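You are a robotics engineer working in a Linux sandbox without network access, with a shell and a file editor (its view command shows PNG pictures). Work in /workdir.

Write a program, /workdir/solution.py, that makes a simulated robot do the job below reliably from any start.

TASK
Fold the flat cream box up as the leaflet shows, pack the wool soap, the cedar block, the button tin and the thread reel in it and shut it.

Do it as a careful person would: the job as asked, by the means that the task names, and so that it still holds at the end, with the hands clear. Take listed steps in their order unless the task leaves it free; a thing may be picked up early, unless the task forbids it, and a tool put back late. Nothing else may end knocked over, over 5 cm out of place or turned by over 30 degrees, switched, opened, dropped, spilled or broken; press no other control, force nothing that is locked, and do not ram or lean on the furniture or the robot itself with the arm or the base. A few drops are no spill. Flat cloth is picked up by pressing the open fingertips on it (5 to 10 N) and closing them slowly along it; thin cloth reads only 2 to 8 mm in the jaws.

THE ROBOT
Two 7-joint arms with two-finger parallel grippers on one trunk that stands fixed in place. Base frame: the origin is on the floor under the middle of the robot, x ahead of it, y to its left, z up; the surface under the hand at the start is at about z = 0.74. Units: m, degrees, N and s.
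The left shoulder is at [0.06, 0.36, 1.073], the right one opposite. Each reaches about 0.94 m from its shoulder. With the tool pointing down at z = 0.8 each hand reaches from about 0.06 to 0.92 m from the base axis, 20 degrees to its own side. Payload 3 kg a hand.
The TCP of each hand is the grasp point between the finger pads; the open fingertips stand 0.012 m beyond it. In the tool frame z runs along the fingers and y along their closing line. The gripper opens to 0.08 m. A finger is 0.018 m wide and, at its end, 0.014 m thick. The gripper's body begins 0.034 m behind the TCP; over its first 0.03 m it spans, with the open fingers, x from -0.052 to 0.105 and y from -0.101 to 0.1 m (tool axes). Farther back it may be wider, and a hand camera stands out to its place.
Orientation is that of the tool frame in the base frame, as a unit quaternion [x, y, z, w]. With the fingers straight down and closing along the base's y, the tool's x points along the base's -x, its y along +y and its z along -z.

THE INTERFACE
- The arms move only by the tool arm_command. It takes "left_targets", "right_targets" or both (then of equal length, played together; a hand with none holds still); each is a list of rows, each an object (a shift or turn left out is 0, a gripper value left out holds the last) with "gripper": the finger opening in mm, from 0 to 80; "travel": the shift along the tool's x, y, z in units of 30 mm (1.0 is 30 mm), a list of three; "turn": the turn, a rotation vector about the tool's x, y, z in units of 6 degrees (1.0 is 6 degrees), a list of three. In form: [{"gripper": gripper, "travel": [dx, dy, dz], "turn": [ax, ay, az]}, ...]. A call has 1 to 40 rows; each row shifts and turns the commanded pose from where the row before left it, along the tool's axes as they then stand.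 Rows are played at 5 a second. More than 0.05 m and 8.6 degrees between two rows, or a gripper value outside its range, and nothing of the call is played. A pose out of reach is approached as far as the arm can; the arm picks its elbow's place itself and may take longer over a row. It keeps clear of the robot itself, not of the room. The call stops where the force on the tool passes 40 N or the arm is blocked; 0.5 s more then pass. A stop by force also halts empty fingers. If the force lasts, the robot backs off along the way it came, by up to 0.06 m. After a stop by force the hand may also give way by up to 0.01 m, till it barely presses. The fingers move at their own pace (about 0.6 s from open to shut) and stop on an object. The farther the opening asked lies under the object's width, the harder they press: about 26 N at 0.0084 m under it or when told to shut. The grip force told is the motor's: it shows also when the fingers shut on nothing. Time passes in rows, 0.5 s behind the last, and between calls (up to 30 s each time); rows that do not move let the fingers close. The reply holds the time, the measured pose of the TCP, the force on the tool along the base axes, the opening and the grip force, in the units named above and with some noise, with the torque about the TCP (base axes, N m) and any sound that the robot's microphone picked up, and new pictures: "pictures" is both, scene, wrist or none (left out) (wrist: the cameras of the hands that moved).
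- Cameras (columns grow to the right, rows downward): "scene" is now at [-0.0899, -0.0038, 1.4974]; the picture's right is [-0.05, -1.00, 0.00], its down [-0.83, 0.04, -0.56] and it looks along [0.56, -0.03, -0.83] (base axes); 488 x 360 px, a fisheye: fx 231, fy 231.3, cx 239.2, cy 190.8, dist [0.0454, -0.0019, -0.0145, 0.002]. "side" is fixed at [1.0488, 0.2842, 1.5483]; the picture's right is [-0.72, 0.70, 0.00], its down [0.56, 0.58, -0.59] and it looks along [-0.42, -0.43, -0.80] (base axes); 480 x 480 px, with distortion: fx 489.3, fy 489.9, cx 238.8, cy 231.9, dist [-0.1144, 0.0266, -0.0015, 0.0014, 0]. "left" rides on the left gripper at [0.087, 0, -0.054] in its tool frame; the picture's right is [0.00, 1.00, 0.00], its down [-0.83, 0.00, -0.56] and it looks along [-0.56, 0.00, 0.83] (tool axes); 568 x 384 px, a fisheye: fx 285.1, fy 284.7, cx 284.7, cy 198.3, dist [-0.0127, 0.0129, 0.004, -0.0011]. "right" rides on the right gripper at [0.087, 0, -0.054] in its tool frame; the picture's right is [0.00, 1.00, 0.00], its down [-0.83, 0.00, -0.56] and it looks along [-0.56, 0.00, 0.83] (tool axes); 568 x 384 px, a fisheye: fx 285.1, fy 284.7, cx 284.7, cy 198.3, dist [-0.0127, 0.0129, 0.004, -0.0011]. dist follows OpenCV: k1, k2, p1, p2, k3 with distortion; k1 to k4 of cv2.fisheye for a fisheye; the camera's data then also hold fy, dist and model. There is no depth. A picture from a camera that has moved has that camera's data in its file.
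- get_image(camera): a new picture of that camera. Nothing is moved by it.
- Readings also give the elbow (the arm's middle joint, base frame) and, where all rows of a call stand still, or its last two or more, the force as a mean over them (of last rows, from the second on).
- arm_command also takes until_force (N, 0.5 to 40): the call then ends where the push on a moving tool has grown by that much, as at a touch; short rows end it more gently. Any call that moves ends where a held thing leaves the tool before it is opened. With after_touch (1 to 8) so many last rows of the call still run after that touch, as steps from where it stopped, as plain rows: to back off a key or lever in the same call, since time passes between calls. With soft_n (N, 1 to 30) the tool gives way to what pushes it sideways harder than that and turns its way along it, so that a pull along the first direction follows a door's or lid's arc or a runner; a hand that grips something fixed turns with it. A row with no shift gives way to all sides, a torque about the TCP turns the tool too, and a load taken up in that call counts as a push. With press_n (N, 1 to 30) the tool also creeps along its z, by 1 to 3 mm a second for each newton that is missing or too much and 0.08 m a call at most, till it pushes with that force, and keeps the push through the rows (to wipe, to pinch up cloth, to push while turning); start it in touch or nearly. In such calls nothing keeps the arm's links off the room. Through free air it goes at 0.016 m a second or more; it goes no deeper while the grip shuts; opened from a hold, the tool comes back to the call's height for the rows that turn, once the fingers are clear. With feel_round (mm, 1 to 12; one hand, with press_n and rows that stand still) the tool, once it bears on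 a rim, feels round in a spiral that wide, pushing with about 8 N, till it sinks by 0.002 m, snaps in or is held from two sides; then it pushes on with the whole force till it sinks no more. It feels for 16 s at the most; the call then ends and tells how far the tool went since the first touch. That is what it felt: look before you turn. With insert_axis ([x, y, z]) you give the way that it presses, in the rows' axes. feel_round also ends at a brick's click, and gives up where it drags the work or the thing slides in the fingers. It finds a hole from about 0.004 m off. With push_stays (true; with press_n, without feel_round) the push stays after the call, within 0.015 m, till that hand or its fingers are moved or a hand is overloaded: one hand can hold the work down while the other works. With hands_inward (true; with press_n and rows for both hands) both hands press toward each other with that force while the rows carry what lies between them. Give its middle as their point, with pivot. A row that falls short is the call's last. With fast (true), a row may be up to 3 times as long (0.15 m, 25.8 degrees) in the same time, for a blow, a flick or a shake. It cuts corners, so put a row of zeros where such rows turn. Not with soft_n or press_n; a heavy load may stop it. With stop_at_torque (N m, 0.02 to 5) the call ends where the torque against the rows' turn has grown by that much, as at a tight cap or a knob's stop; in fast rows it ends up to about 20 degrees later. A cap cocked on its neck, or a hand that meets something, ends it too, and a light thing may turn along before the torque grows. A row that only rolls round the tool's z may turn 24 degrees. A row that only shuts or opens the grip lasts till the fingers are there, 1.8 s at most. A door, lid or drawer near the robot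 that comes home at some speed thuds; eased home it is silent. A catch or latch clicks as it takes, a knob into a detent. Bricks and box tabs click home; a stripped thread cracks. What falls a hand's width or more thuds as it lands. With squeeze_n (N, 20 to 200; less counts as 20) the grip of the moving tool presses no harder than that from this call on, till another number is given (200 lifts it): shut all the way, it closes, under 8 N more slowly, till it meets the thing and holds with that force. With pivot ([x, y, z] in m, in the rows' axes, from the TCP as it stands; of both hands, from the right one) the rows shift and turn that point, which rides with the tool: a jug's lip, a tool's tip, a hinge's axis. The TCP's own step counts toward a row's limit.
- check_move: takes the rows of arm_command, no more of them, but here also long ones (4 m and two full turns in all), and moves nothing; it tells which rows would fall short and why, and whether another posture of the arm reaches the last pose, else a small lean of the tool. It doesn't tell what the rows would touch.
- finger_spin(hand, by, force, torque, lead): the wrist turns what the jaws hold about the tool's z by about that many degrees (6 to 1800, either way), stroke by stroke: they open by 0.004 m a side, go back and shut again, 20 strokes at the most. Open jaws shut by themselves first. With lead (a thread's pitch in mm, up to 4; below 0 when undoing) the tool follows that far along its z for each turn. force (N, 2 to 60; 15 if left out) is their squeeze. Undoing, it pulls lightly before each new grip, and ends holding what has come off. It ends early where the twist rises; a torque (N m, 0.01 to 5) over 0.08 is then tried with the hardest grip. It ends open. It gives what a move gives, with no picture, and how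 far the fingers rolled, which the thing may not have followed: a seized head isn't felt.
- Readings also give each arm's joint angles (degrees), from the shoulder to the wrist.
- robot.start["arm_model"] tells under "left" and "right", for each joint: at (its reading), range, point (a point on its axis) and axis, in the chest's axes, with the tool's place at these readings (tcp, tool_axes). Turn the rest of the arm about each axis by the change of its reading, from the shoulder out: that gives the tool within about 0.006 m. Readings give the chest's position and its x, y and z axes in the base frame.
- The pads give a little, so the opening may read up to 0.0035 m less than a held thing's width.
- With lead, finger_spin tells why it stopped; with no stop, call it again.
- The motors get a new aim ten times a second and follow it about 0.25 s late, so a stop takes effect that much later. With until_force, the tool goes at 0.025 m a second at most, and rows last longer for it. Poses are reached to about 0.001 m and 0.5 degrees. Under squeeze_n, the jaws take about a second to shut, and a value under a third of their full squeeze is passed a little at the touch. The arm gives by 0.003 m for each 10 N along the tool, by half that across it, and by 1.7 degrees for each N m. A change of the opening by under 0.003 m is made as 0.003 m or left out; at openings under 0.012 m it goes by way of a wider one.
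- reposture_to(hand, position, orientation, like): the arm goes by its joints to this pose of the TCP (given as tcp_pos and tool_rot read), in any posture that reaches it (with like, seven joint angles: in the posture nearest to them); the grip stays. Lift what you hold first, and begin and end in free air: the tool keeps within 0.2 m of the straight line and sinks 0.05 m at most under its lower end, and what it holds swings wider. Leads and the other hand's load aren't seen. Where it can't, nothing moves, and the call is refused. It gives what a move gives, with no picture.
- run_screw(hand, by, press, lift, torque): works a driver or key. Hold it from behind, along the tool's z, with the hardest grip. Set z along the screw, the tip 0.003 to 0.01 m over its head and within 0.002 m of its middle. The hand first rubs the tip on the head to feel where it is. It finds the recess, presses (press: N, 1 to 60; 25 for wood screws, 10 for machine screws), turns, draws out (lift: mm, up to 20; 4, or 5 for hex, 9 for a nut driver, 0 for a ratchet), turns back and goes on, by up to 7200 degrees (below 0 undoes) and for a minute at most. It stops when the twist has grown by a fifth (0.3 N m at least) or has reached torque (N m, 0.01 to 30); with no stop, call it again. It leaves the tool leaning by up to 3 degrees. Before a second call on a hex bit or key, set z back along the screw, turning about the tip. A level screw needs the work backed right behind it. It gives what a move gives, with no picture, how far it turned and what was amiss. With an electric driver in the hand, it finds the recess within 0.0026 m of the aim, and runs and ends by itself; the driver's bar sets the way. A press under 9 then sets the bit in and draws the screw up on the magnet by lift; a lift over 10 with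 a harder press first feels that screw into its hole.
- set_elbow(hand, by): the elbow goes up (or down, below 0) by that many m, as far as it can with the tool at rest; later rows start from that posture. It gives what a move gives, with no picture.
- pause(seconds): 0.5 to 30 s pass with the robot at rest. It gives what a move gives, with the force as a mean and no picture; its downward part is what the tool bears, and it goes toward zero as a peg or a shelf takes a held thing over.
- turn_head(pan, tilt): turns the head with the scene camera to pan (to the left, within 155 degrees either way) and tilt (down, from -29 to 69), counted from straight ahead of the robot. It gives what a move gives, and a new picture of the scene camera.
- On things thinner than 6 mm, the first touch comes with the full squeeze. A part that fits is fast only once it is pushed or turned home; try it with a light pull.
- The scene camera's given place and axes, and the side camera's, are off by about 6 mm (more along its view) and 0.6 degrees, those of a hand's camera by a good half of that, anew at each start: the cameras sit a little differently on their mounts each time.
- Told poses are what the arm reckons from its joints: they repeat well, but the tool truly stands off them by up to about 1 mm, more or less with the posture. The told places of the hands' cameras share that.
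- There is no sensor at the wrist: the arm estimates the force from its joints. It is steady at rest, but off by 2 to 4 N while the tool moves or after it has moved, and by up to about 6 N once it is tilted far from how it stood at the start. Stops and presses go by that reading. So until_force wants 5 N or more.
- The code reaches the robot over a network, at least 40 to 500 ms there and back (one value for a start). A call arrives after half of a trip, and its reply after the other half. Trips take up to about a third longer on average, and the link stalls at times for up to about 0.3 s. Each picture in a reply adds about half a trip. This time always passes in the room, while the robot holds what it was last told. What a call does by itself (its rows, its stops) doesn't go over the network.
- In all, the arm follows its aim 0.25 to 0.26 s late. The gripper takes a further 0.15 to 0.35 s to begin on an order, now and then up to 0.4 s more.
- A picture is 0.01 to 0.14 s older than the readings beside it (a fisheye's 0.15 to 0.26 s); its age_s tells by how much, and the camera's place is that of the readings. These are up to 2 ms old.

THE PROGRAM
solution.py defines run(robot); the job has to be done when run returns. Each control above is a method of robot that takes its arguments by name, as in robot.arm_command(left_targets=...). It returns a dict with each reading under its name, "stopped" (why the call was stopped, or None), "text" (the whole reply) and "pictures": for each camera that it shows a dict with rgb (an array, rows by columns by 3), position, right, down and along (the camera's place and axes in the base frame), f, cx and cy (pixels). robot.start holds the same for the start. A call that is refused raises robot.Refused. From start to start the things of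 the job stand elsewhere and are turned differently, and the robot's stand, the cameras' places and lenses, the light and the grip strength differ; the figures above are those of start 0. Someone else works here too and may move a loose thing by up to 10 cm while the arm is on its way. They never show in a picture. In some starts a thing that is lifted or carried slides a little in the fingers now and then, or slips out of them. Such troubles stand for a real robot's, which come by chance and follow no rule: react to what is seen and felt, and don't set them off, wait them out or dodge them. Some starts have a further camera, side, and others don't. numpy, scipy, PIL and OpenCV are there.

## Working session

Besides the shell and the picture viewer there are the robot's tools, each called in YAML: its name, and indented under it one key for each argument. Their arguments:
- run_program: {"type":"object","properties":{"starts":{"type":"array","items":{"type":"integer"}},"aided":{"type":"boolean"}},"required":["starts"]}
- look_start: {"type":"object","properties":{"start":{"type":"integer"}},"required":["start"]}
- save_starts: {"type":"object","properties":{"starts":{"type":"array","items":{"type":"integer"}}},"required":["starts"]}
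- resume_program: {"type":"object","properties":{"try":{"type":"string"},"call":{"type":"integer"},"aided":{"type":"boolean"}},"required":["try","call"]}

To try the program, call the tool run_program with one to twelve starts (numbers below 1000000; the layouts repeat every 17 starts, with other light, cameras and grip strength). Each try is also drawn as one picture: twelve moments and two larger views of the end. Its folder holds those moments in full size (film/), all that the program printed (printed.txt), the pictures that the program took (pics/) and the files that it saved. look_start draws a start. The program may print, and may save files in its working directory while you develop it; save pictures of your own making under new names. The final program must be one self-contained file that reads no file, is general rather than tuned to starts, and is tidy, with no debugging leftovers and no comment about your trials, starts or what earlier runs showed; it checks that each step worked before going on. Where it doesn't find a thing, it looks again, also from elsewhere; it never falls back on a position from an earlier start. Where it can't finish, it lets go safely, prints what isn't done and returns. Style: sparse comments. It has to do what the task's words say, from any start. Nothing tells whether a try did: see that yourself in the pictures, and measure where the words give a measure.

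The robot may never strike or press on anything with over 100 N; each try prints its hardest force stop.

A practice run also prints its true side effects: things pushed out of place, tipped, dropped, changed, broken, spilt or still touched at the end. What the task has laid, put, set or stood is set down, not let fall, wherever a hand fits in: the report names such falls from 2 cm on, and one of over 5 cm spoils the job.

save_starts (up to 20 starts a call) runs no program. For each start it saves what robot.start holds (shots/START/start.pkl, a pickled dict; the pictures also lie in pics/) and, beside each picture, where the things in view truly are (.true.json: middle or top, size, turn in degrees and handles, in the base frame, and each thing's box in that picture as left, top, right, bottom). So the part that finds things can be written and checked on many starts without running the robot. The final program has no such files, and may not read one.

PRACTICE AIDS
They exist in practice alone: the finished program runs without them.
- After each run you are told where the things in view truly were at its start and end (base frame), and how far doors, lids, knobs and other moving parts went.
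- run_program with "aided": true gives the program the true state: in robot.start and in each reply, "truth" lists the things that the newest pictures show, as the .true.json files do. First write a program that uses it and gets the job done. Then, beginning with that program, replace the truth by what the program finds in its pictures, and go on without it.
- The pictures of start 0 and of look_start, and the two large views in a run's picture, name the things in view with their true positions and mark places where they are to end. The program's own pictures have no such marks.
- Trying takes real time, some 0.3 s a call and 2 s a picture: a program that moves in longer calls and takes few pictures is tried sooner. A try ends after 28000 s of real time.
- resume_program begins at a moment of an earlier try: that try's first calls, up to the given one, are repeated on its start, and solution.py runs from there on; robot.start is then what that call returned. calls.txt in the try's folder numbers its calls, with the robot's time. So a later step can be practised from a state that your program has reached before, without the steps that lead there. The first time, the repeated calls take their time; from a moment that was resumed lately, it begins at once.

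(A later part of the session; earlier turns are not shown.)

```bash
cd /workdir/new && cat p4_find.py p5_bench.py
```

```text
# ---------------------------------------------------------------- finding things

CELL = 4.0
GRID = np.stack(np.meshgrid(np.arange(200, 1050, CELL), np.arange(-620, 480, CELL), [0], indexing='ij'), -1)[:, :, 0]


def cell_of(points):
    return np.round((np.asarray(points)[..., :2] - GRID[0, 0, :2]) / CELL).astype(int)


def paint(polygons, shape=GRID.shape[:2], origin=GRID[0, 0, :2]):
    mask = np.zeros(shape, np.uint8)
    for corners in polygons:
        cv2.fillConvexPoly(mask, cv2.convexHull(np.round((corners[:, :2] - origin) / CELL * 8).astype(np.int32)[:, ::-1]), 1, shift=3)
    return mask


def cast(eye, points, height):
    return eye + (points - eye) * (eye[2] - height) / (eye[2] - points[:, 2:])


def distance_from(mask):
    return CELL * cv2.distanceTransform(1 - mask.astype(np.uint8), cv2.DIST_L2, 5)


def from_above(view, height, solids=()):
    """The picture laid on a level plane, and where it is to be trusted."""
    points = GRID + height * Z
    return view.read(view.project(points)), view.sees_map(points, solids)


def warmth(tones):
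    return tones[..., 1] - 0.5 * tones[..., 2]


def box_guesses(view, box, yaws):
    """Poses of the box at which its outline best parts pale card from warm wood."""
    height = box.origin[2]
    tones, seen = from_above(view, height)
    middle = seen & (np.abs(GRID[..., :2] - box.origin[:2]).max(-1) < 230)
    wood = np.percentile(warmth(tones)[middle], 70)
    warm = np.where(seen, np.clip((warmth(tones) - wood) / 0.12 + 0.5, -0.5, 0.5), 0).astype(np.float32)
    rated = []
    for yaw in yaws:
        turned = box.but(turn=yaw - box.yaw)
        centre = turned.world(55 * Y)
        inside = paint([cast(view.eye, corners, height) - centre for corners in turned.corners()], (121, 121), -60 * CELL)
        ring = (distance_from(inside) < 14) & (inside == 0)
        rim = (distance_from(1 - inside) < 14) & (inside > 0)
        score = cv2.filter2D(warm, -1, (ring / ring.sum() - rim / rim.sum()).astype(np.float32))
        k = np.unravel_index(score.argmax(), score.shape)
        rated.append((score[k], turned.but(GRID[k] + height * Z - centre)))
    guesses = []
    for _, guess in sorted(rated, key=lambda pair: -pair[0]):
        if all(abs(wrap(guess.yaw - other.yaw)) > 20 for other in guesses):
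            guesses.append(guess)
    return guesses[:3]


def wood_tone(view, box):
    tones, seen = from_above(view, box.origin[2], solids=box.solids())
    gap = distance_from(paint(box.corners()))
    tones = tones[seen & (gap > 8) & (gap < 90)]
    if len(tones) < 50:
        return None
    return np.median(tones[warmth(tones) > np.percentile(warmth(tones), 40)], 0)


class Table:
    """The bare part of the table: its near edge, its left edge and the foot of the leaflet."""

    def __init__(self, view, box, covered):
        self.height = box.origin[2]
        tones, seen = from_above(view, self.height)
        off = cv2.blur(tones, (2, 2)) - wood_tone(view, box)
        wood = (warmth(off) > -0.085) & (warmth(off) < 0.15) & (off[..., 0] > -1)
        bare = cv2.morphologyEx((wood | covered).astype(np.uint8), cv2.MORPH_OPEN, np.ones((3, 3)))
        labels = cv2.connectedComponents(bare, connectivity=4)[1]
        bare = labels == labels[tuple(cell_of(box.origin))]
        bare = cv2.morphologyEx(bare.astype(np.uint8), cv2.MORPH_CLOSE, np.ones((3, 3))) > 0
        xs, ys = GRID[:, 0, 0], GRID[0, :, 1]
        beside = (ys > box.origin[1] - 200) & (ys < box.origin[1] + 50)
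        self.near = np.median(xs[bare[:, beside].argmax(0)])
        rows = (xs > self.near + 30) & (xs < 950)
        self.left = np.percentile(ys[::-1][bare[rows, ::-1].argmax(1)], 30)
        rows = (xs > self.near + 140) & (xs < self.near + 470)
        stops = ~bare[rows] & (ys < self.left - 350)
        x, y = xs[rows], ys[::-1][stops[:, ::-1].argmax(1)]
        i, j = np.triu_indices(len(x), 15)
        self.slope = np.median((y[j] - y[i]) / (x[j] - x[i]))
        self.offset = np.median(y - self.slope * x)
        on_top = (GRID[..., 0] > self.near + 12) & (GRID[..., 1] < self.left - 12)
        self.free = distance_from(on_top & ~bare)
        self.top = on_top & (GRID[..., 1] > self.foot(GRID[..., 0]))

    def foot(self, x):
        return self.offset + self.slope * x

    def leaflet_gap(self, points):
        """Distance in front of the leaflet, which leans away from its foot."""
        rise = np.clip(points[:, 2] - self.height, 0, None)
        return np.maximum(0.8 * (points[:, 1] - self.foot(points[:, 0]) + 0.7 * rise), rise - 270)


class Thing:
    """One of the things to pack; its colour is rated against the wood, and a share of its top lacks it."""

    def __init__(self, name, size, is_round, plain, slot, colour):
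        self.name, self.size, self.round, self.plain, self.colour = name, vec(*size), is_round, plain, colour
        self.slot, self.place, self.yaw = vec(*slot, CARD), None, 0.0
        self.sure = 0.16 if plain == 1 else 0.42
        self.snags = []

    @property
    def radius(self):
        return self.size[0] / 2 if self.round else np.linalg.norm(self.size[:2]) / 2

    def rate(self, tones):
        return self.colour(tones[..., 1], tones[..., 2])

    def level(self, height, yaw, share=1):
        ring = cs(np.arange(0, 360, 18)).T if self.round else vec((1, -1), (-1, -1), (-1, 2 * share - 1), (1, 2 * share - 1))
        return np.c_[ring * self.size[:2] / 2, np.full(len(ring), height)] @ rot(Z, yaw).T

    def corners(self, yaw):
        return np.vstack([self.level(0, yaw), self.level(self.size[2], yaw)])

    def solid(self):
        sides = cs(self.yaw + np.arange(0, 360, 45 if self.round else 90)).T
        normals = np.vstack([np.c_[sides, np.zeros(len(sides))], Z])
        return normals, ((self.corners(self.yaw) + self.place) @ normals.T).max(0)

    def template(self, eye, yaw, cell):
        """Its coloured part less its surroundings, as cast from the eye on the level of its middle."""
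        def shadow(points):
            fine = paint([cast(eye, points, self.size[2] / 2) * 3 * CELL / cell], (3 * n, 3 * n), -CELL * (3 * n - 1) / 2)
            return fine.reshape(n, 3, n, 3).mean((1, 3))

        n = 2 * int(64 / cell) + 1
        whole = shadow(self.corners(yaw))
        coloured = whole * (1 - shadow(self.level(self.size[2], yaw, self.plain))) if self.plain else whole
        around = cv2.dilate(whole, cv2.getStructuringElement(cv2.MORPH_ELLIPSE, (2 * int(7 / cell) + 1,) * 2)) - coloured
        return (coloured / (coloured.sum() + 1) - around / around.sum()).astype(np.float32), coloured.sum() * cell ** 2

    def match(self, views, near, reach, cell, yaws, solids=()):
        """The best place and yaw within reach of near, and how well the best view bears them out."""
        steps = cell * np.arange(-int(reach / cell) - int(64 / cell), int(reach / cell) + int(64 / cell) + 1)
        points = near + np.stack(np.meshgrid(steps, steps, self.size[2] / 2, indexing='ij'), -1)[:, :, 0]
        scores, weights = [], []
        for view in views:
            tones = view.read(view.project(points))
            glare = ramp(tones[..., 0], 5.3, 5.45)
            rating = np.maximum(self.rate(tones - view.wood), glare / 2) - 0.5
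            rating *= view.sees_map(points, solids)
            templates = [self.template(view.eye - near, yaw, cell) for yaw in yaws]
            scores.append([cv2.matchTemplate(rating.astype(np.float32), t, cv2.TM_CCORR) for t, _ in templates])
            weights.append(templates[0][1] * (view.eye - near)[2] / np.linalg.norm(view.eye - near) ** 3)
        total = np.tensordot(weights, scores, 1)
        k, i, j = np.unravel_index(total.argmax(), total.shape)
        return near + cell * (vec(i, j, 0) - int(reach / cell) * (X + Y)), yaws[k], max(score[k][i, j] for score in scores)

    def fit(self, views, near, reach, solids=()):
        turns = [0] if self.round else np.arange(0, 360 if self.plain else 180, 15)
        place, yaw, _ = self.match(views, near, reach, 3, turns, solids)
        return self.match(views, place, 6, 1, [0] if self.round else yaw + np.arange(-14, 15, 2), solids)

    def search(self, views, height, allowed, solids=()):
        """Tries the spots of the table that show most of its colour."""
        total, seen_by = 0, 0.01
        for view in views:
            tones, seen = from_above(view, height + self.size[2] / 2, solids=solids)
            rating = self.rate(tones - view.wood) * seen
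            total = total + cv2.blur(rating, (7, 7)) - 1.3 * cv2.blur(rating, (31, 31))
            seen_by = seen_by + seen
        total, found = total / seen_by * allowed, []
        for _ in range(4):
            near = GRID[np.unravel_index(total.argmax(), total.shape)] + height * Z
            total[np.linalg.norm(GRID[..., :2] - near[:2], axis=2) < 45] = 0
            found.append(self.fit(views, near, 27, solids))
        return max(found, key=lambda guess: guess[2])


def ramp(value, low, high):
    return np.clip((value - low) / (high - low), 0, 1)


def make_things():
    return [Thing('wool soap', (56, 36, 19), False, 0.33, (36, -15),
                  lambda red, blue: ramp(-red, 0.19, 0.28) * ramp(blue, 0.13, 0.22)),
            Thing('cedar block', (55, 32, 18), False, 0, (-36, -17),
                  lambda red, blue: ramp(red, 0.12, 0.22) * ramp(-red, -0.6, -0.48) * ramp(blue + 0.4 * red, -0.08, -0.02)),
            Thing('button tin', (42, 42, 18), True, 0, (30, 31),
                  lambda red, blue: ramp(-red, 0.15, 0.25) * ramp(-red - blue, 0.15, 0.3)),
            Thing('thread reel', (32, 32, 21), True, 1, (-32, 31),
                  lambda red, blue: ramp(red, 0.35, 0.6) * ramp(blue, -0.2, -0.1))]


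# ---------------------------------------------------------------- looking

CAMERAS = ('scene',) + HANDS
PLACE_DOUBT = {'x': 20, 'y': 20, 'yaw': 6}
MOUNT_DOUBT = {(camera, k): doubt * (1.7 if camera == 'scene' else 1)
               for camera in CAMERAS for k, doubt in enumerate((4, 4, 6, 0.4, 0.4, 0.4))}
CAMERA_AXIS = vec(-0.5631, 0, 0.8264)
WIDE_FIT = (8, 6, 5, 4, 3, 2, 1.5, 1, 1)


class Bench:
    """What is known of the table and of all that is on it, and the looks that keep it up to date."""

    def __init__(self, robot):
        self.robot, self.arms = robot, Arms(robot)
        self.fixes = {camera: np.zeros(6) for camera in CAMERAS}
        self.woods = {camera: np.zeros(3) for camera in CAMERAS}
        self.things = make_things()
        self.box, self.table, self.focus = Box((620, -20, 740), 180), None, None

    @property
    def front(self):
        """The hand on the side of the box's front wall."""
        return 'left' if self.box.axes[1, 1] < 0 else 'right'

    @property
    def back(self):
        return HANDS[self.front == 'left']

    def side(self, h):
        return -Y if h == self.front else Y

    def solids(self, but=None):
        return [thing.solid() for thing in self.things if thing.place is not None and thing is not but]

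    def pictures(self, cameras):
        hands = [self.arms.pose(h) + (self.arms.opening(h),) for h in HANDS]
        return [View(camera, self.robot.get_image(camera=camera)['pictures'][camera], hands,
                     self.fixes[camera], self.woods[camera]) for camera in cameras]

    def ceiling(self):
        return max(self.box.origin[2] + 150, max(corners[:, 2].max() for corners in self.box.corners()) + 50)

    def fly(self, goals, opening=80):
        """Takes the hands straight up clear of the work, over, and down to their goals."""
        arms, ceiling = self.arms, self.ceiling()
        rises = {h: ceiling - arms.aim[h][0][2] for h in goals}
        if max(rises.values()) > 1:
            arms.both({h: [up(arms.aim[h], max(rise, 0))] for h, rise in rises.items()}, step=25)
        arms.both({h: [up(goal, max(ceiling - goal[0][2], 0)) + (opening,), goal, goal] for h, goal in goals.items()})
        arms.settle(goals)

    def overview(self, attempt=0):
        x, y, z = ((590, 230, 1090), (500, 330, 1090), (680, 170, 1050))[attempt % 3]
        self.fly({h: (vec(x, 0, z) + y * OUTWARD[h], upright(OUTWARD[h])) for h in HANDS})
        self.robot.turn_head(pan=-3, tilt=52)
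        return self.pictures(CAMERAS)

    def find_box(self, yaws, doubt):
        for attempt in range(3):
            views = self.overview(attempt)
            before = {camera: fix.copy() for camera, fix in self.fixes.items()}
            for guess in box_guesses(views[0], self.box, yaws):
                box = fit_box(views, guess, doubt, WIDE_FIT)
                if agreement(views, box) > 0.55:
                    self.box = box
                    return views
                for camera, fix in self.fixes.items():
                    fix[:] = before[camera]
        raise Failed('the box is not to be seen')

    def find_thing(self, thing, views=None):
        near = np.linalg.norm(GRID[..., :2] - self.box.origin[:2], axis=2) < 520
        for attempt in range(3):
            views = views if views and not attempt else self.overview(attempt)
            place, yaw, quality = thing.search(views, self.box.origin[2], self.table.top if self.table else near)
            if quality > thing.sure:
                thing.place, thing.yaw = place, yaw
                return
        raise Failed('the %s is not to be seen' % thing.name)

    def survey(self):
        views = self.find_box(range(0, 360, 3), {**PLACE_DOUBT, **MOUNT_DOUBT})
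        for view in views:
            view.wood[:] = wood_tone(view, self.box)
        covered = distance_from(paint(self.box.corners())) < 10
        for thing in self.things:
            self.find_thing(thing, views)
            covered |= np.linalg.norm(GRID[..., :2] - thing.place[:2], axis=2) < thing.radius + 22
        self.table = Table(views[0], self.box, covered)
        self.calibrate(views)

    def calibrate(self, views):
        """Finds how the cameras sit on their mounts from views of the blank from all sides."""
        middle = self.box.world(55 * Y)
        for turn, tilt, distance in ((90, -22, 250), (-90, 0, 260), (-90, -22, 230), (0, 14, 240), (0, -8, 280)):
            goals = {}
            for h, out in OUTWARD.items():
                camera = rot(Z, turn * out[1]) @ out
                R = lean(camera, tilt) @ upright(camera)
                p = middle + (125 if turn else 70) * out - R @ (distance * CAMERA_AXIS + CAMERA_PLACE)
                goals[h] = p + out * max(0, 135 - 3 * min(tilt, 0) * (turn == 0) - (p - middle) @ out), R
            if leeway(goals) > 0 and self.clearance(goals.values(), 80) > 15:
                self.fly(goals)
                views = views + self.pictures(HANDS)
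        self.box = fit_box(views, self.box, {'z': 1.5, **PLACE_DOUBT, **MOUNT_DOUBT}, WIDE_FIT, self.solids())
        if min(agreement([view], self.box, self.solids()) for view in views) < 0.45:
            raise Failed('the views of the blank do not agree')

    def look(self, focus=0, creases=()):
        """Looks at the box from both ends, and measures where it is and how far the creases are folded."""
        def guesses():
            yield self.box
            for view in views:
                yield box_guesses(view, self.box, yaws)[0]

        yaws = self.box.yaw + np.arange(-45, 46, 3)
        for attempt in range(2):
            if attempt:
                self.find_box(yaws, PLACE_DOUBT)
            middle = focus * Y + max(185, self.ceiling() - self.box.origin[2] + 10) * Z
            self.fly({h: self.box.pose(middle + 100 * self.side(h), upright(self.side(h)), 0 * Z) for h in HANDS})
            views = self.pictures(HANDS)
            for guess in guesses():
                box = self.measure(views, guess, dict(creases))
                if agreement(views, box, self.solids()) > 0.55:
                    self.box, self.focus = box, focus
                    return views
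        raise Failed('the box does not look as it should')

    def measure(self, views, box, creases):
        solids = self.solids()
        for name, (low, high) in creases.items():
            box = scan_crease(views, box, name, np.arange(low, high + 1, 3.0), solids)
        box = fit_box(views, box, PLACE_DOUBT, (8, 6, 4, 3, 2), solids)
        for name, (low, high) in creases.items():
            box = scan_crease(views, box, name, np.arange(low, high + 1, 3.0), solids)
        folded = {name: 5 if name in creases else 1.5 for name, angle in box.angles.items() if angle or name in creases}
        return fit_box(views, box, {**PLACE_DOUBT, **folded}, (2.5, 2, 1.5, 1, 1), solids)

    def gap(self, points, but=None):
        """The least gap from the points to the leaflet, the things and the raised parts of the box."""
        raised = [solid for solid, corners in zip(self.box.solids(), self.box.corners())
                  if corners[:, 2].max() > self.box.origin[2] + 8]
        return min([self.table.leaflet_gap(points).min()]
                   + [(points @ normals.T - limits).max(1).min() for normals, limits in raised + self.solids(but)])

    def clearance(self, poses, opening, but=None):
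        points = hand_points(opening)
        return self.gap(np.vstack([points @ pose[1].T + pose[0] for pose in poses]), but)
```

```bash
cd /workdir/new && cat p6_move.py p7_fold.py
```

```text
# ---------------------------------------------------------------- carrying things

IDLE = {h: (vec(400, 0, 1110) + 450 * OUTWARD[h], upright(OUTWARD[h])) for h in HANDS}
WORK_ZONES = ((163, -135, 230), (90, -235, 385))


class Grasp:
    """A way to hold a thing: the hand, its camera's bearing from the thing's length, and its lean."""

    def __init__(self, thing, h, turn, tilt):
        self.thing, self.hand, self.turn, self.tilt = thing, h, turn, tilt
        self.width = thing.size[0 if turn % 180 else 1]
        self.opening = min(80, self.width + 22)

    def pose(self, place, yaw):
        camera = rot(Z, yaw + self.turn) @ X
        R = lean(camera, self.tilt) @ upright(camera)
        return place + (5 + np.abs(cs(self.tilt)) @ (8, 8.5)) * Z - 4 * R[:, 2], R

    def strain(self, pose):
        """How awkward a pose is for the arm."""
        room, turn = leeway({self.hand: pose}), bearing(self.hand, pose[1])
        if room < 8 or not -105 < turn < 140:
            return np.inf
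        return 0.4 * max(0, 45 - room) - 0.01 * room + 0.03 * abs(turn)


def find_route(bench, grasp, goal, yaw):
    """The lowest clear way for the held thing, as (place, yaw) pairs, or None."""
    thing, box = grasp.thing, bench.box
    x, y, _ = box.local(thing.place)
    aside = np.sign(x) * max(abs(x), 195)
    for lift in (10, 28, 49):
        for vias in ([], [(x, 20)], [(aside, y), (aside, 20)]):
            level = (0, 0, box.origin[2] + lift)
            route = [(place * (1, 1, 0) + level, thing.yaw) for place in [thing.place] + [box.world((*via, 0)) for via in vias]]
            route.append((goal * (1, 1, 0) + level, yaw))
            poses = [grasp.pose(*stop) for stop in route]
            rows = bench.arms.path(grasp.hand, poses, 8, poses[0])
            body = (thing.corners(thing.yaw) + route[0][0] - poses[0][0]) @ poses[0][1]
            if (max(map(grasp.strain, poses)) < np.inf and bench.gap(np.vstack([body @ R.T + p for p, R in rows]), thing) > 4.5
                    and bench.clearance(rows[::2], grasp.width, thing) > 6):
                return route


def plan_carry(bench, thing, goal, cameras=None):
    """The easiest grasp and route to goal; cameras tells, by hand, how the hand may face there."""
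    options = []
    for h in HANDS:
        for turn in range(0, 360, 30 if thing.round else 180 if cameras else 90):
            yaws = [np.degrees(np.arctan2(c[1], c[0])) - turn for c in cameras[h]] if cameras else [thing.yaw]
            for tilt in (0, -10, -19, 10) + (() if cameras else (-29, -38, 19)):
                grasp = Grasp(thing, h, turn, tilt)
                start = grasp.pose(thing.place, thing.yaw)
                cost = grasp.strain(start) + abs(tilt) + 0.3 * grasp.width
                cost += 12 * sum(start[1][:, 0] @ camera > 0.8 for camera in thing.snags)
                options += [(cost + grasp.strain(grasp.pose(goal, yaw)) + 0.03 * abs(wrap(yaw - thing.yaw)), grasp, yaw)
                            for yaw in yaws]
    rated = []
    for cost, grasp, yaw in sorted((o for o in options if o[0] < np.inf), key=lambda o: o[0])[:40]:
        room = bench.clearance([grasp.pose(thing.place, thing.yaw)], grasp.opening, thing)
        if room > 2 and bench.clearance([grasp.pose(goal, yaw)], 0 if cameras else grasp.opening, thing) > 2:
            rated.append((cost + 2 * max(0, 15 - room), grasp, yaw))
    for _, grasp, yaw in sorted(rated, key=lambda o: o[0])[:6]:
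        route = find_route(bench, grasp, goal, yaw)
        if route:
            return grasp, route


def hover(pose, distance=80):
    return pose[0] - distance * pose[1][:, 2], pose[1]


def sight(bench, thing, h, reach):
    """Looks for a thing with a hand's camera; tells whether it was about where it was expected."""
    solids = bench.solids(thing) + bench.box.solids()
    place, yaw, quality = thing.fit(bench.pictures([h]), thing.place, reach, solids)
    if quality < thing.sure:
        bench.find_thing(thing)
        return False
    same = np.linalg.norm(place - thing.place) < 14 and abs(wrap(yaw - thing.yaw, 180)) < 18
    thing.place, thing.yaw = place, thing.yaw + wrap(yaw - thing.yaw, 180)
    return same


def carry(bench, thing, goal, grasp, route):
    """Takes a thing to goal; on any mishap it only finds out where the thing then is."""
    arms, h, yaw = bench.arms, grasp.hand, route[-1][1]
    bench.fly({**IDLE, h: hover(grasp.pose(thing.place, thing.yaw))})
    thing.snags.append(arms.aim[h][1][:, 0])
    if not sight(bench, thing, h, 110):
        return
    start, end = grasp.pose(thing.place, thing.yaw), grasp.pose(goal, yaw)
    arms.go(h, hover(start, 32), step=15, grip=grasp.opening)
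    if arms.go(h, start, step=5, until_force=12):
        arms.go(h, hover(start), step=15)
        return
    arms.go(h, start, grip=0)
    try:
        if arms.opening(h) < 12:
            raise Failed('nothing in the fingers')
        way = [grasp.pose(*stop) for stop in route[1:]]
        arms.go(h, up(start, way[0][0][2] - start[0][2]), step=10, carrying=True)
        arms.go(h, *way, step=22, carrying=True)
        arms.go(h, up(end, -1), step=5, until_force=8, carrying=True)
        thing.place, thing.yaw, thing.snags = goal, yaw, []
    except Failed as trouble:
        print('%s: %s' % (thing.name, trouble))
        thing.place = arms.pose(h)[0] * (1, 1, 0) + goal * Z
    arms.go(h, arms.aim[h], grip=max(arms.opening(h), grasp.width) + 8)
    arms.go(h, hover(arms.aim[h]), step=14)
    arms.go(h, arms.aim[h], grip=80)
    sight(bench, thing, h, 60)


def zone(box, half_width, low, high):
    return box.world([(x, y, 0) for x in (-half_width, half_width) for y in (low, high)])


def set_aside(bench, thing, blocked, wanted):
    """Takes a thing to the free spot of the table that lies nearest to wanted."""
    table, xy = bench.table, GRID[..., :2]
    free = (blocked > thing.radius + 6) & (distance_from(~table.top) > 28) & (table.free > 60)
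    free &= xy[..., 1] > table.foot(xy[..., 0]) + 80
    free &= np.minimum(*[np.linalg.norm(xy - SHOULDER[h][:2], axis=2) for h in HANDS]) < 830
    for other in bench.things:
        free &= (other is thing) | (np.linalg.norm(xy - other.place[:2], axis=2) > thing.radius + other.radius + 32)
    for _ in range(8):
        if free.any():
            spot = GRID[free][np.linalg.norm(xy[free] - wanted[:2], axis=1).argmin()] + bench.box.origin * Z
            plan = plan_carry(bench, thing, spot)
            if plan:
                return carry(bench, thing, spot, *plan)
            free &= np.linalg.norm(xy - spot[:2], axis=2) > 40
    raise Failed('no room for the ' + thing.name)


def work_place(bench):
    """Where the blank should lie for both hands to get at all its edges."""
    table, x = bench.table, np.clip(bench.table.near + 232, 570, 630)
    if bench.front == 'left':
        yaw, wanted, low, high = 180, 55, table.foot(x - 60) + 397, table.left - 85
    else:
        yaw, wanted, low, high = 0, -55, table.foot(x) + 275, table.left - 160
    y = np.clip(wanted, low, high) if low < high else max(high, low - 8)
    return bench.box.but((vec(x, y, 0) - bench.box.origin) * (1, 1, 0), wrap(yaw - bench.box.yaw))


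def slide_path(box, goal):
    n = int(max(np.linalg.norm(goal.origin - box.origin) / 8, abs(goal.yaw - box.yaw) / 2)) + 1
    return [box.but((goal.origin - box.origin) * k / n, (goal.yaw - box.yaw) * k / n) for k in range(n + 1)]


def clear_way(bench):
    """Moves the things out of the blank's way to its work place, and out of the hands' way there."""
    goal = work_place(bench)
    swept = [corners for box in slide_path(bench.box, goal) for corners in box.corners()]
    blocked = distance_from(paint(swept + [zone(goal, *limits) for limits in WORK_ZONES]))
    for moves in range(16):
        in_way = [thing for thing in bench.things if blocked[tuple(cell_of(thing.place))] < thing.radius - 3]
        if not in_way:
            return moves
        set_aside(bench, in_way[0], blocked, in_way[0].place)
    raise Failed('the things could not be moved out of the way')


def slide_blank(bench, goal):
    """Slides the blank under the fingertips of both hands, which also feel the table's height."""
    arms, force = bench.arms, 18
    spots = {bench.front: vec(0, -40, CARD), bench.back: vec(0, 160, CARD)}

    def press(h, box):
        return box.pose(spots[h], upright(bench.side(h)))

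    bench.fly({h: up(press(h, bench.box), 25) for h in HANDS})
    arms.both({h: [arms.loaded(h, press(h, bench.box), force * Z)] * 3 for h in HANDS}, step=5)
    height = np.mean([arms.pose(h)[0][2] for h in HANDS]) - TIP - CARD
    bench.box.origin[2] = goal.origin[2] = np.clip(height, bench.box.origin[2] - 2, bench.box.origin[2] + 2)
    path = slide_path(bench.box, goal)
    drag = {h: 0.4 * force * unit(press(h, bench.box)[0] - press(h, goal)[0]) for h in HANDS}
    arms.play({h: [arms.loaded(h, press(h, box), force * Z + drag[h]) for box in path] for h in HANDS})
    arms.both({h: [up(press(h, goal), 4)] for h in HANDS}, step=5)
    bench.box = goal


def arrange(bench):
    clear_way(bench)
    for _ in range(9):
        bench.look(55)
        goal = work_place(bench)
        if clear_way(bench):
            continue
        off = np.abs(goal.origin - bench.box.origin)
        if off[0] < 8 and off[1] < 5 and abs(goal.yaw - bench.box.yaw) < 3:
            return
        slide_blank(bench, goal)
    raise Failed('the blank does not slide to its work place')


# ---------------------------------------------------------------- folding

def wall_point(angle, radius):
    """(outward, up) of a point on the outer face of a panel folded up from the table."""
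    c, s = cs(angle)
    return vec(radius * c + CARD / 2 * s, radius * s + CARD / 2 * (1 - c))


def outer_corner(R, direction, opening=0, x=0):
    """The tool point at the outer edge of the fingertip that lies toward direction."""
    return vec(x, (FINGER + opening / 2) * np.sign(R[:, 1] @ direction), TIP)


def toward_robot(box):
    return -X * np.sign(box.axes[0, 0])


def come_down(bench, h, pose, opening):
    """Brings a hand from its own end of the box to just above pose."""
    arms = bench.arms
    arms.go(h, (pose[0] + bench.box.axes @ (20 * bench.side(h)) + 110 * Z, pose[1]), up(pose, 55), up(pose, 55), grip=opening)
    arms.settle([h])
    if arms.go(h, up(pose, 8), step=5, until_force=12):
        raise Failed('something is in the way')


def pin(bench, h, x, y, tilt, opening=80, force=26, against=0 * X):
    """Holds the card down with a leaning hand's fingertips."""
    arms, box, side = bench.arms, bench.box, bench.side(h)
    pose = box.pose(vec(x, y, CARD), lean(side, tilt) @ upright(side), vec(8, 0, TIP))
    come_down(bench, h, pose, opening)
    arms.go(h, arms.loaded(h, pose, force * Z), arms.loaded(h, pose, force * Z + box.axes @ against), step=5)
    if arms.force(h)[2] < 0.4 * force:
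        raise Failed('the card is not under the fingers')


class Fold:
    """Folds a flat panel up: a finger's side lifts its edge by friction, then pushes it over from behind."""

    def __init__(self, bench, h, name, length, camera, places, leans=(14, 20), opening=0):
        self.bench, self.arms, self.box, self.hand = bench, bench.arms, bench.box, h
        panel = PANELS[NAMES.index(name)]
        self.hinge, self.out, self.length = panel.hinge * (1, 1, 0), panel.out, length
        self.camera, self.places, self.leans, self.opening = camera, places, leans, opening
        self.corner = outer_corner(upright(camera), -self.out, opening, 8)
        self.shift = 0

    def pose(self, grip, point, tilt):
        tilt = min(tilt, 0.4 * tilt) if self.opening else tilt
        R = lean(self.out, tilt) @ lean(self.camera, self.leans[grip]) @ upright(self.camera)
        return self.box.pose(self.hinge + self.places[grip] + (point[0] + self.shift) * self.out + point[1] * Z, R, self.corner)

    def on_edge(self, grip, angle, tilt, push, drop=0, down=0):
        point = wall_point(angle, self.length) - drop * cs(90 - tilt)
        force = self.box.axes @ (vec(self.out, Z).T @ cs(angle)) * push + down * Z
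        return self.arms.loaded(self.hand, self.pose(grip, point, tilt), force)

    def key_poses(self):
        return [self.pose(0, (self.length + 8, 0), -3), self.pose(0, (self.length + 4, 22), 6),
                self.pose(1, (self.length + 2, 20), 10), self.pose(1, wall_point(150, 0.72 * self.length), 0)]

    def feel_edge(self, pushes):
        arms, h = self.arms, self.hand
        start = self.pose(0, (self.length + 4, 0), -3)
        come_down(self.bench, h, start, self.opening)
        arms.go(h, up(start, 2), arms.loaded(h, start, 3 * Z), step=5)
        for push in pushes:
            arms.go(h, self.on_edge(0, 0, -3, push, down=3), step=3)
            p, R = arms.pose(h)
            off = (self.box.local(p + R @ self.corner) - self.hinge) @ self.out - self.shift - self.length
            self.shift += off
            if push == pushes[-1] and off > -0.8:
                return
        raise Failed('the edge is not where it was seen')

    def lift(self, push):
        """Tells whether the edge stayed on the finger."""
        arms, h = self.arms, self.hand
        self.feel_edge((7, push, push, push))
        arms.go(h, *[self.on_edge(0, angle, np.interp(angle, [8, 42], [-3, 8]), push) for angle in range(4, 47, 6)])
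        held = arms.lag(h) @ self.box.axes @ self.out > 2
        print('   lift %.1f shift %.1f' % (arms.lag(h) @ self.box.axes @ self.out, self.shift))
        arms.go(h, self.pose(0, (self.length + 4, 22), 5), self.pose(1, (self.length + 6, 14), 0))
        return held

    def push_over(self, start, top, dwell):
        arms, h, length = self.arms, self.hand, self.length
        x, z = wall_point(start, length)
        drop = np.clip(z - 1, 0, 0.36 * length)
        way = [self.pose(1, (x + 6, z - drop), 0)]
        if np.linalg.norm(way[0][0] - arms.aim[h][0]) > 25:
            come_down(self.bench, h, way[0], self.opening)
        for angle in np.arange(start, min(85, top), 7):
            way.append(self.on_edge(1, angle, np.interp(angle, [20, 45, 60, 90], [0, 10, 10, 0]),
                                    np.interp(angle, [35, 70], [9, 0]), np.interp(angle, [45, 75], [drop, 0.28 * length])))
        for angle in np.linspace(min(92, top), top, int(max(top - 92, 0) / 8) + 2):
            force = self.box.axes @ (vec(self.out, Z).T @ cs(angle - 90)) * np.interp(angle, [92, 140], [4, 8])
            way.append(arms.loaded(h, self.pose(1, wall_point(angle, 0.72 * length), 0), force))
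        arms.go(h, *way, step=8)
        arms.wait(dwell)
        back = [self.pose(1, wall_point(angle, 0.72 * length), 0) for angle in np.linspace(top, 60, 6)]
        arms.go(h, *back, self.pose(1, (0.8 * length, 55), 0))


def ease_off(bench):
    """Takes the weight off the fingers before the hands go anywhere."""
    arms = bench.arms
    arms.both({h: [(arms.pose(h)[0] + 4 * Z, arms.aim[h][1])] for h in HANDS})


def persist(bench, what, focus, creases, done, action, tries=7):
    """Repeats an action till a look at the box shows that it has worked."""
    for attempt in range(tries + 1):
        if attempt or focus != bench.focus:
            bench.look(focus, creases if attempt else ())
        if done(bench.box.angles):
            return
        if attempt < tries:
            try:
                action(attempt)
            except Failed as trouble:
                print('%s: %s' % (what, trouble))
            ease_off(bench)
    raise Failed(what + ' did not work')


def fold_panel(bench, name, focus, stances, goal, top=160, dwell=10, push=12):
    """stances gives the choice of (fold, pinning hand, where it pins, its opening)."""
    def room(stance):
        fold, holder, (x, y), _ = stance
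        side = bench.side(holder)
        pinned = bench.box.pose(vec(x, y, CARD), lean(side, 21) @ upright(side))
        return min(leeway({fold.hand: pose, holder: pinned}) for pose in fold.key_poses())

    def action(attempt):
        fold, holder, (x, y), opening = max(stances(), key=room)
        angle = bench.box.angles[name]
        pin(bench, holder, x, y, 21, opening, 28, -4.5 * fold.out)
        if angle > 9 or fold.lift(push + min(attempt, 3)):
            fold.push_over(angle if angle > 9 else 17, top + 4 * (angle > goal - 15), dwell)

    ears = {child.name: (-36, 6) for child in PANELS if child.parent == name}
    persist(bench, 'folding the ' + name, focus, {name: (0, 108), **ears}, lambda angles: angles[name] > goal, action)


def fold_sides(bench):
    for s, side in SIDES.items():
        def stances():
            return [(Fold(bench, h, side + ' side', SIDE_HEIGHT, bench.side(h), (12 * bench.side(h), 42 * bench.side(h))),
                     holder, (-14 * s, 50 * bench.side(holder)[1]), 80) for h, holder in (HANDS, HANDS[::-1])]

        fold_panel(bench, side + ' side', 0, stances, 82)


def sweep_ear(bench, h, s, top=155):
    """A fingertip swings the ear at this hand's end of a side wall round into the box."""
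    arms, box, end = bench.arms, bench.box, bench.side(h)
    c, n = cs(box.angles[SIDES[s] + ' side'])
    along, inward = vec(s * c, 0, n), vec(-s * n, 0, c)

    def pose(angle, gap=0, height=None):
        ear, face = vec(end, inward).T @ cs(angle), vec(end, inward).T @ cs(angle + 90)
        radius = np.interp(angle, [-40, 0, 55, 90, 150], [24, 35, 35, 28, 30])
        radius -= vec(12, 8.5, 0) * np.clip(2 * face, -1, 1) @ ear
        point = s * SIDE_X * X + EAR_Y * end + 14 * along + radius * ear - (1.5 + gap + np.abs(face) @ (12, 8.5, 0)) * face
        point[2] = height or np.interp(angle, [40, 115], [8, 15])
        return box.pose(point, lean(s * X, np.interp(angle, [40, 80], [9, 0])) @ lean(end, 10) @ upright(end))

    come_down(bench, h, pose(-45, 6), 0)
    arms.go(h, pose(-45, 6), *map(pose, np.linspace(-35, top, 15)), step=12)
    arms.wait(3)
    arms.go(h, *map(pose, np.linspace(top, 60, 5)), pose(60, height=65))


def straighten(bench, h, s):
    """Nudges a side wall upright."""
    end = bench.side(h)
    R, corner = lean(end, 10) @ upright(end), outer_corner(upright(end), -s * X, x=8)
    way = [(97, 60), (97, 29), (86, 29), (81, 29), (81, 29), (92, 29), (92, 60)]
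    bench.arms.go(h, *[bench.box.pose(vec(s * x, 35 * end[1], z), R, corner) for x, z in way], step=12)


def fold_ears(bench):
    for end, h, holder, hold in ((' back ear', bench.back, bench.front, (-58, 14, 70)),
                                 (' front ear', bench.front, bench.back, (130, 12, 80))):
        def action(attempt):
            pin(bench, holder, 0, *hold, force=20)
            for s, side in SIDES.items():
                if bench.box.angles[side + end] < 80:
                    sweep_ear(bench, h, s, 155 + 3 * min(attempt, 2))
                    if h == bench.front:
                        straighten(bench, h, s)

        creases = {side + end: (-36, 120) for side in SIDES.values()}
        persist(bench, 'folding the ears', 0, {**{side + ' side': (72, 100) for side in SIDES.values()}, **creases},
                lambda angles: min(angles[name] for name in creases) >= 80, action, 4)


class Front:
    """Raises the front wall by its far edge and rolls the inner wall over the ears into its slots."""

    LENGTH = FRONT_HEIGHT + RIM_WIDTH + INNER_HEIGHT
    OPENING = 44
    BEND = ((-132.2, 42.4, 0), (-121.6, 49.8, 0), (-106.9, 55.6, 0), (-98, 60.9, 0), (-86.6, 64.9, 3),
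            (-75.3, 67, 6), (-65.6, 66.9, 6), (-55.6, 64.9, 5), (-48.5, 61.4, 4))
    ROLL = ((-51, 54, -92), (-46, 47, -85), (-43, 41, -80), (-42, 33, -76), (-42, 26, -73), (-42, 19, -70),
            (-42, 13, -70), (-42, 8, -70), (-47, 8, -69), (-52, 8, -68), (-57, 8, -67), (-60, 8, -65),
            (-50, 8, -75), (-25, 8, -85))

    def __init__(self, bench):
        self.bench, self.arms, self.box, self.hand = bench, bench.arms, bench.box, bench.front
        self.R, self.shift = upright(toward_robot(self.box)), 1.7

    def pose(self, y, z, tilt=0, opening=OPENING):
        return self.box.pose(vec(0, y, z), lean(-Y, tilt) @ self.R, outer_corner(self.R, Y, opening)) + (opening,)

    def on_edge(self, angle, tilt, push, down=0, drop=0):
        x, z = wall_point(angle, self.LENGTH)
        force = self.box.axes @ (vec(-Y, Z).T @ cs(angle)) * push + down * Z
        return self.arms.loaded(self.hand, self.pose(FRONT_Y - x - self.shift, z - drop, tilt), force)

    def edge(self):
        R, t = self.box.frames()[NAMES.index('inner wall')]
        return self.box.local(R @ vec(0, FRONT_Y - self.LENGTH, 0) + t)[1:]

    def lift(self):
        arms, h = self.arms, self.hand
        start = self.pose(FRONT_Y - self.LENGTH - 5, 0, -3)
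        come_down(self.bench, h, start, self.OPENING)
        arms.go(h, up(start, 2), arms.loaded(h, start, 3 * Z), step=5)
        for _ in range(3):
            arms.go(h, self.on_edge(0, -3, 7, down=3), step=3)
            p, R = arms.pose(h)
            edge = self.box.local(p + R @ outer_corner(self.R, Y, arms.opening(h)))[1]
            off = FRONT_Y - self.LENGTH - self.shift - edge
            self.shift += off
            if off > -0.8:
                break
        print('   front shift %.1f' % self.shift)
        arms.go(h, *[self.on_edge(angle, np.interp(angle, [5, 40], [-3, 10]), np.interp(angle, [20, 45], [7, 5]))
                     for angle in range(4, 45, 5)])
        arms.go(h, self.pose(-155, 45, 3))

    def bend(self):
        arms, h, (y, z) = self.arms, self.hand, self.edge()
        start, angle = self.pose(y - 6, max(z - 5, 0.5)), np.degrees(np.arctan2(z, FRONT_Y - y))
        come_down(self.bench, h, start, self.OPENING)
        arms.go(h, start, *[self.on_edge(a, 0, 5, drop=5) for a in np.linspace(max(angle, 4), max(angle, 27), 4)], step=8)
        arms.go(h, *[self.pose(*point) for point in self.BEND], step=5)

    def roll(self):
        arms, h = self.arms, self.hand
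        for inner, z, outer in self.ROLL:
            arms.go(h, self.pose(inner + FINGER, z, 0, inner - outer), step=4)
        arms.go(h, up(arms.aim[h], 62), step=10)

    def press(self):
        arms, h, rim = self.arms, self.hand, self.box.pose(vec(0, -63, 43), self.R)
        come_down(self.bench, h, up(rim, 3), 0)
        for force in (6, 12, 18):
            arms.go(h, arms.loaded(h, rim, force * Z), step=3)
            if 'click' in arms.reply['text']:
                return


def fold_front(bench):
    def action(attempt):
        arms, front, holder = bench.arms, Front(bench), bench.back
        if bench.box.angles['front wall'] > 75:
            return front.press()
        pin(bench, holder, 0, 52, 24, 0, 24)
        if front.edge()[1] < 5:
            return front.lift()
        front.bend()
        p, R = arms.pose(holder)
        arms.go(holder, *[(p + bench.box.axes @ step, R) for step in ((0, 0, 4), (0, 35, 8), (0, 70, 70))], step=20)
        front.roll()
        front.press()

    def rolled(angles):
        return angles['front wall'] > 84 and angles['front wall'] + angles['rim'] + angles['inner wall'] > 262

    persist(bench, 'rolling the front wall', -30, FRONT_CREASES, rolled, action, 8)


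def fold_wings(bench):
    for s, side in SIDES.items():
        def stances():
            return [(Fold(bench, bench.back, side + ' wing', WING_HEIGHT, Y, (187 * Y, 200 * Y)), bench.front, (-14 * s, 126), 80)]

        fold_panel(bench, side + ' wing', 150, stances, 90)


def fold_flap(bench):
    """The flap is left well short of square, so that it springs against the front wall when tucked in."""
    def stances():
        near = toward_robot(bench.box)
        fold = Fold(bench, bench.back, 'flap', FLAP_HEIGHT, near, (54 * near, 54 * near), (12, 12), 70)
        return [(fold, bench.front, (-14 * near[0], 148), 50)]

    fold_panel(bench, 'flap', 150, stances, 44, 96, 0.5, 14)


FRONT_CREASES = {'front wall': (0, 93), 'rim': (0, 100), 'inner wall': (0, 110)}
```

```bash
cd /workdir/new && cat dbg.py extra.py bld lg; cat /workdir/dev/g_lid.py
```

```text
import pickle, builtins, time, traceback, base64, os
np.set_printoptions(precision=1, suppress=True, linewidth=200)
def print(*a):
    with open('log.txt','a') as f: builtins.print(*a,file=f)
class Spy:
    def __init__(s,r): s.r=r; s.start=r.start; s.Refused=r.Refused; s.n=0; s.T={}; s.clock=0; s.fresh={}
    def __getattr__(s,k):
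        def f(**a):
            rep=getattr(s.r,k)(**a); s.n+=1; s.clock=rep.get('clock',s.clock)
            if k!='get_image' and k!='check_move': s.fresh={}
            for t in rep.get('truth') or []: s.T[t['name']]=t; s.fresh[t['name']]=t
            if rep.get('stopped') and ('until_force' not in a or 'held' in rep['stopped']): print('   STOP',s.n,rep['stopped'][:110])
            for l in rep['text'].split('\n'):
                if 'out of reach' in l or l.startswith('heard'): print('   NOTE',s.n,l[:160])
            return rep
        return f
def short(n): return n.replace('right ','R').replace('left ','L').replace('front ear','fe').replace('back ear','be').replace(' wall','')
def tname(n): return n[15:].replace('lid wing','wing').replace('lid flap','flap').replace('wall top','rim')
def state(b):
    d=dict(model=b.arms.model,focus=b.focus,fixes=b.fixes,woods=b.woods,box=vars(b.box),table=b.table and {k:(np.minimum(v,255).astype(np.uint8) if k=='free' else v) for k,v in vars(b.table).items()},things=[(t.place,t.yaw) for t in b.things])
    return d
def restore(b,d):
    b.fixes,b.woods=d['fixes'],d['woods']; b.box=Box(**d['box']); b.table=Table.__new__(Table); vars(b.table).update(d['table'])
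    for t,(p,y) in zip(b.things,d['things']): t.place,t.yaw=p,y
def mark(b,tag):
    print('##',tag,'call',b.robot.n,'t',b.robot.clock); pickle.dump(state(b),open('state_%d.pkl'%b.robot.n,'wb'))
_look=Bench.look; _measure=Bench.measure
def measure(s,views,guess,creases):
    box=_measure(s,views,guess,creases); T=s.robot.fresh; t=T.get('flat cream box')
    pickle.dump(dict(views=[(v.camera,v.picture) for v in views],hands=[s.arms.pose(h)+(s.arms.opening(h),) for h in HANDS],state=state(s),creases=creases,truth=T),open('look_%03d.pkl'%s.robot.n,'wb'))
    msg='  look %d ag=%.2f at %s %.1f'%(s.robot.n,agreement(views,box,s.solids()),box.origin,box.yaw)
    A={tname(n):t['now'] for n,t in T.items() if 'now' in t}
    if t: msg+=' err %s %.1f'%(box.origin[:2]-1000*vec(*t['centre'][:2]),wrap(box.yaw-t['yaw']))
    for n,a in box.angles.items():
        if n in creases or abs(a-A.get(n,a))>3.5: msg+=' %s=%.0f'%(short(n),a)+('(%.0f)'%A[n] if n in A else '')
    print(msg); return box
Bench.measure=measure
_carry=carry
def carry(bench,thing,goal,grasp,route):
    p=thing.place.copy(); _carry(bench,thing,goal,grasp,route); t=bench.robot.fresh.get(thing.name)
    print('  carry',bench.robot.n,thing.name,grasp.hand,'turn',grasp.turn,'tilt',grasp.tilt,'lift %.0f'%(route[0][0][2]-740),len(route),p[:2],'->',goal[:2],'off',(thing.place-goal)[:2],'err',t and ((thing.place-1000*vec(*t['centre']))[:2],round(wrap(thing.yaw-t['yaw'],180)*(not thing.round)),t['tilt']))

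def drive(robot,stages,saved=None,n=0,first=None,last=None):
    r=Spy(robot)
    if saved:
        import zlib
        d=pickle.loads(zlib.decompress(base64.b64decode(saved))); r.n=n; r.start=dict(r.pause(seconds=0.5),arm_model=d['model'])
    b=BENCH[0]=Bench(r)
    if saved: restore(b,d); b.focus=d['focus']
    names=[f.__name__ for f in stages]
    try:
        for f in stages[names.index(first) if first else 0:names.index(last)+1 if last else None]:
            f(b); mark(b,f.__name__)
    except Exception: print(traceback.format_exc()[-600:])
    return b
_play=Arms.play; SPLIT=[0]; BENCH=[None]; PICS=[None]
def trace(a,paths,tag=''):
    b=BENCH[0]; import sys; f=sys._getframe(2); names=[]
    while f and len(names)<2:
        if f.f_code.co_name not in ('go','both','play','<dictcomp>','<listcomp>'): names.append(f.f_code.co_name)
        f=f.f_back
    s='%d %.0f %s '%(a.robot.n,a.robot.clock,'<'.join(names))
    for h in HANDS:
        p,R=a.pose(h); F=a.force(h)@b.box.axes
        if h in paths: s+=' %s%s lag%s F%s g%.0f'%(h[0].upper(),b.box.local(p+R[:,2]*12),a.lag(h)@b.box.axes,F.round(),a.opening(h))
        elif np.linalg.norm(F)>8: s+=' %s F%s'%(h[0],F.round())
    if PICS[0]:
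        for c in PICS[0]: a.robot.get_image(camera=c)
        T=a.robot.fresh; t=T.get('flat cream box')
        if t: s+=' | %s %.0f'%(b.box.local(1000*vec(*t['centre']))[:2],wrap(t['yaw']-b.box.yaw))
        s+=' '+' '.join('%s=%.0f'%(short(tname(n)),t['now']) for n,t in sorted(T.items()) if 'now' in t and abs(t['now']-b.box.angles[tname(n)])>2.5)
    with open('trace.txt','a') as f: builtins.print(re.sub(r'\.(?=[ \]])','',re.sub(r'(?<=[ \[]) +','',s)).replace('-0 ','0 '),file=f)
def play(a,paths,carrying=False,**o):
    n=max(map(len,paths.values())); k=SPLIT[0] if SPLIT[0] and 'until_force' not in o and min(p[-1][0][2] for p in paths.values())<830 else n
    paths={h:p+[p[-1][:2]]*(n-len(p)) for h,p in paths.items()}
    for i in range(0,n,k):
        try: r=_play(a,{h:p[i:i+k] for h,p in paths.items()},carrying,**o)
        finally: trace(a,paths)
    return r
Arms.play=play
def dbg_front(b): SPLIT[0]=4; PICS[0]=None
STAGES=[Bench.survey,arrange,fold_sides,fold_ears,dbg_front,fold_front,fold_wings,fold_flap]
#!/usr/bin/env python3
# bld [last]  |  bld RUN CALL first [last]
import sys,glob,zlib,base64,os,py_compile
os.chdir('/workdir/new'); a=sys.argv[1:]
s=''.join(open(f).read() for f in sorted(glob.glob('p[0-9]_*.py'))+['dbg.py']+glob.glob('extra.py'))
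if len(a)>=3:
    f=glob.glob(f'/workdir/runs/{a[0]}_*/state_{a[1]}.pkl')[0]
    s+='SAVED=%r\ndef run(robot): drive(robot,STAGES,SAVED,%s,%r,%r)\n'%(base64.b64encode(zlib.compress(open(f,'rb').read())).decode(),a[1],a[2],a[3] if len(a)>3 else None)
else: s+='def run(robot): drive(robot,STAGES,last=%r)\n'%(a[0] if a else None)
open('../solution.py','w').write(s); py_compile.compile('../solution.py',doraise=True)
#!/bin/bash
# lg [n runs] [grep]
cd /workdir; for d in $(ls -dt runs/*|head -${1:-1}|tac); do echo "=== $d"; grep -E "${2:-.}" $d/log.txt | cut -c1-${3:-200}; done; date +%T
def tow(j,d,turn=0):
    b,box,h=j.b,j.box,j.F
    R0=upright(-X*np.sign((box.B@X)[0]))
    P=box.pose(V(0,-62.5,16),R0,V(0,0,12))
    b.go(h,up(P,0.07),g=36); b.go(h,P,step=0.012); b.go(h,P,g=2); j.log(h,'pinch')
    T=rot(Z,turn); Q=(box.o+box.B@d+T@(P[0]-box.o),T@P[1])
    b.go(h,Q,step=0.008,ang=3); b.go(h,Q,g=36); b.go(h,up(Q,0.07),step=0.02,pictures='both'); j.log(h,'towed'); box.set(b.rep)
def wings(j,top=160):
    for sx in (1,-1):
        name=('right' if sx>0 else 'left')+' lid wing'
        fold_panel(j,[(Fold(j,j.K,name,V(76.8*sx,0,0),sx*X,30.2,Y,(187*Y,200*Y)),j.F,-14*sx,(126,126),80),
                      (Fold(j,j.F,name,V(76.8*sx,0,0),sx*X,30.2,-Y,(160*Y,152*Y),leans=(8,8)),j.K,-14*sx,(215,215),80)][:1],top,85)
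def flap(j):
    k=np.sign((j.box.B@X)[0])
    fold_panel(j,[(Fold(j,j.K,'lid flap',V(0,227.3,0),Y,33.2,-k*X,(-54*k*X,)*2,leans=(12,12),push=14,g=70),j.F,14*k,(148,148),50)],92,40,dwell=0.5)
def lid_point(bk,l,r,f=None,rf=0):
    p=np.array([66.5,1.5])
    for a,d in ((bk,39.8),(bk+l,r))+(() if f is None else ((bk+l+f,rf),)):
        c,n=cs(a); p=p+d*np.array([c,n])
    return p+1.5*np.array([n,-c])
def behind(j,q,al,g=0,inner=False):
    R0=upright(-X*np.sign((j.box.B@X)[0])); sg=np.sign(R0[1,1])
    return j.box.pose(V(0,*q),lean(Y,al)@R0,V(0,-sg*(g/2+12.8*(not inner)),12))+(g,)
def hold_rim(j,N=20):
    b,box=j.b,j.box
    P=box.pose(V(0,-63.5,42.7),lean(-Y,40)@upright(-Y),V(8.5,0,12))
    b.go(j.F,(P[0]+box.B@V(0,-12,50),P[1]),g=70); b.go(j.F,up(P,0.008),step=0.012); b.go(j.F,b.loaded(j.F,P,N*Z),step=0.004); j.held[j.F]=P; j.log(j.F,'hold')
    return P
def back_wall(j):
    b,box,h=j.b,j.box,j.K
    hold_rim(j)
    R0=upright(-X*np.sign((box.B@X)[0]))
    def at(th,out=0,r=14):
        al=np.interp(th,[0,25,90],[15,12,-32])
        q=np.array([66.5,1.5])+(160.8+0.7)*np.array(cs(th))+r*np.array(cs(90-al))+out*np.array(cs(-al))
        return box.pose(V(0,*q),lean(Y,al)@R0,V(0,0,12))
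    b.go(h,at(0,6,70),g=44); b.go(h,at(0,6,16),step=0.012); b.go(h,at(0),g=24); b.go(h,at(0),g=0); j.log(h,'pinch')
    for W in (range(2,30,4),range(30,62,4),range(62,91,4)):
        b.go(h,*[at(t) for t in W],pictures='wrist'); j.log(h,'rise')
    b.rep=b.r.pause(seconds=8); j.angle('back wall'); j.angle('lid'); print(j.ang)
    b.go(h,*[at(t) for t in range(86,49,-4)]); j.log(h,'down'); b.go(h,at(50),g=50,pictures='wrist'); j.log(h,'open')
    b.go(h,at(50,0,70),step=0.015,pictures='both'); j.log(h,'left')
def shut(j):
    b,box,h=j.b,j.box,j.K; G=60; al=30
    F=lambda y,z,a:box.pose(V(0,y,z),lean(-Y,a)@upright(-Y),V(-8.5,0,12))
    P=j.held.get(j.F) or hold_rim(j)
    on=lambda bk,l,r,g=0:behind(j,lid_point(bk,l,r),al,g)
    b.go(h,up(on(40,0,215),0.03),on(34,0,175)); b.go(h,on(34,0,105),*[on(t,0,105) for t in (45,55,65,75,85)],step=0.02); j.log(h,'raised')
    b.go(h,*[on(90,l,r,G) for l,r in ((5,105),(15,100),(25,95),(35,88),(45,80),(54,74))],step=0.012,pictures='wrist'); j.log(h,'over')
    def down(l,y=68):
        yf=y-G*cs(al)[0]; c,n=cs(90-l)
        if 90-l>al: yf-=12.8*cs(al)[0]
        z=41.3+1.5/c+(66.5-yf)*n/c
        return behind(j,(yf,z),al,G,90-l<=al)
    b.go(h,down(58,71),down(63,70),step=0.005); j.log(h,'63')
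    del j.held[j.F]; b.go(j.F,up(P,0.002),F(-85,58,40),F(-90,100,28),step=0.012); j.log(j.F,'aside')
    tuck=lambda l,f,r,d=0:F(*(lid_point(90,l,121,f,r)+(d,0)),26)
    b.go(j.F,tuck(60,40,19),*[tuck(60,f,18,d) for f,d in ((55,0),(70,0),(85,1),(95,2),(100,3.5))],step=0.006); j.log(j.F,'push')
    for l,k,r in ((65,2.5,17),(70,3,16),(74,3.5,15),(77,4,14),(80,4.5,11)):
        b.play({h:line(b.aim[h],down(l+k),0.0015),j.F:line(b.aim[j.F],tuck(l,100,r,4),0.003)}); j.log(h,'l=%d'%l); j.log(j.F,'      ')
    b.go(j.F,F(-60,54,26),F(-85,62,30),step=0.004); j.log(j.F,'aside')
    for l in (88,92,96,100):
        b.go(h,down(l),step=0.003,pictures='wrist'); j.log(h,'l=%d'%l)
    b.rep=b.r.pause(seconds=10)
    b.go(h,down(92,71),down(80,74),step=0.002,pictures='both'); j.log(h,'eased')
    b.go(h,up(b.aim[h],0.08),step=0.008,pictures='both'); j.log(h,'left')
    j.withdraw(); b.rep=b.r.pause(seconds=20)
```

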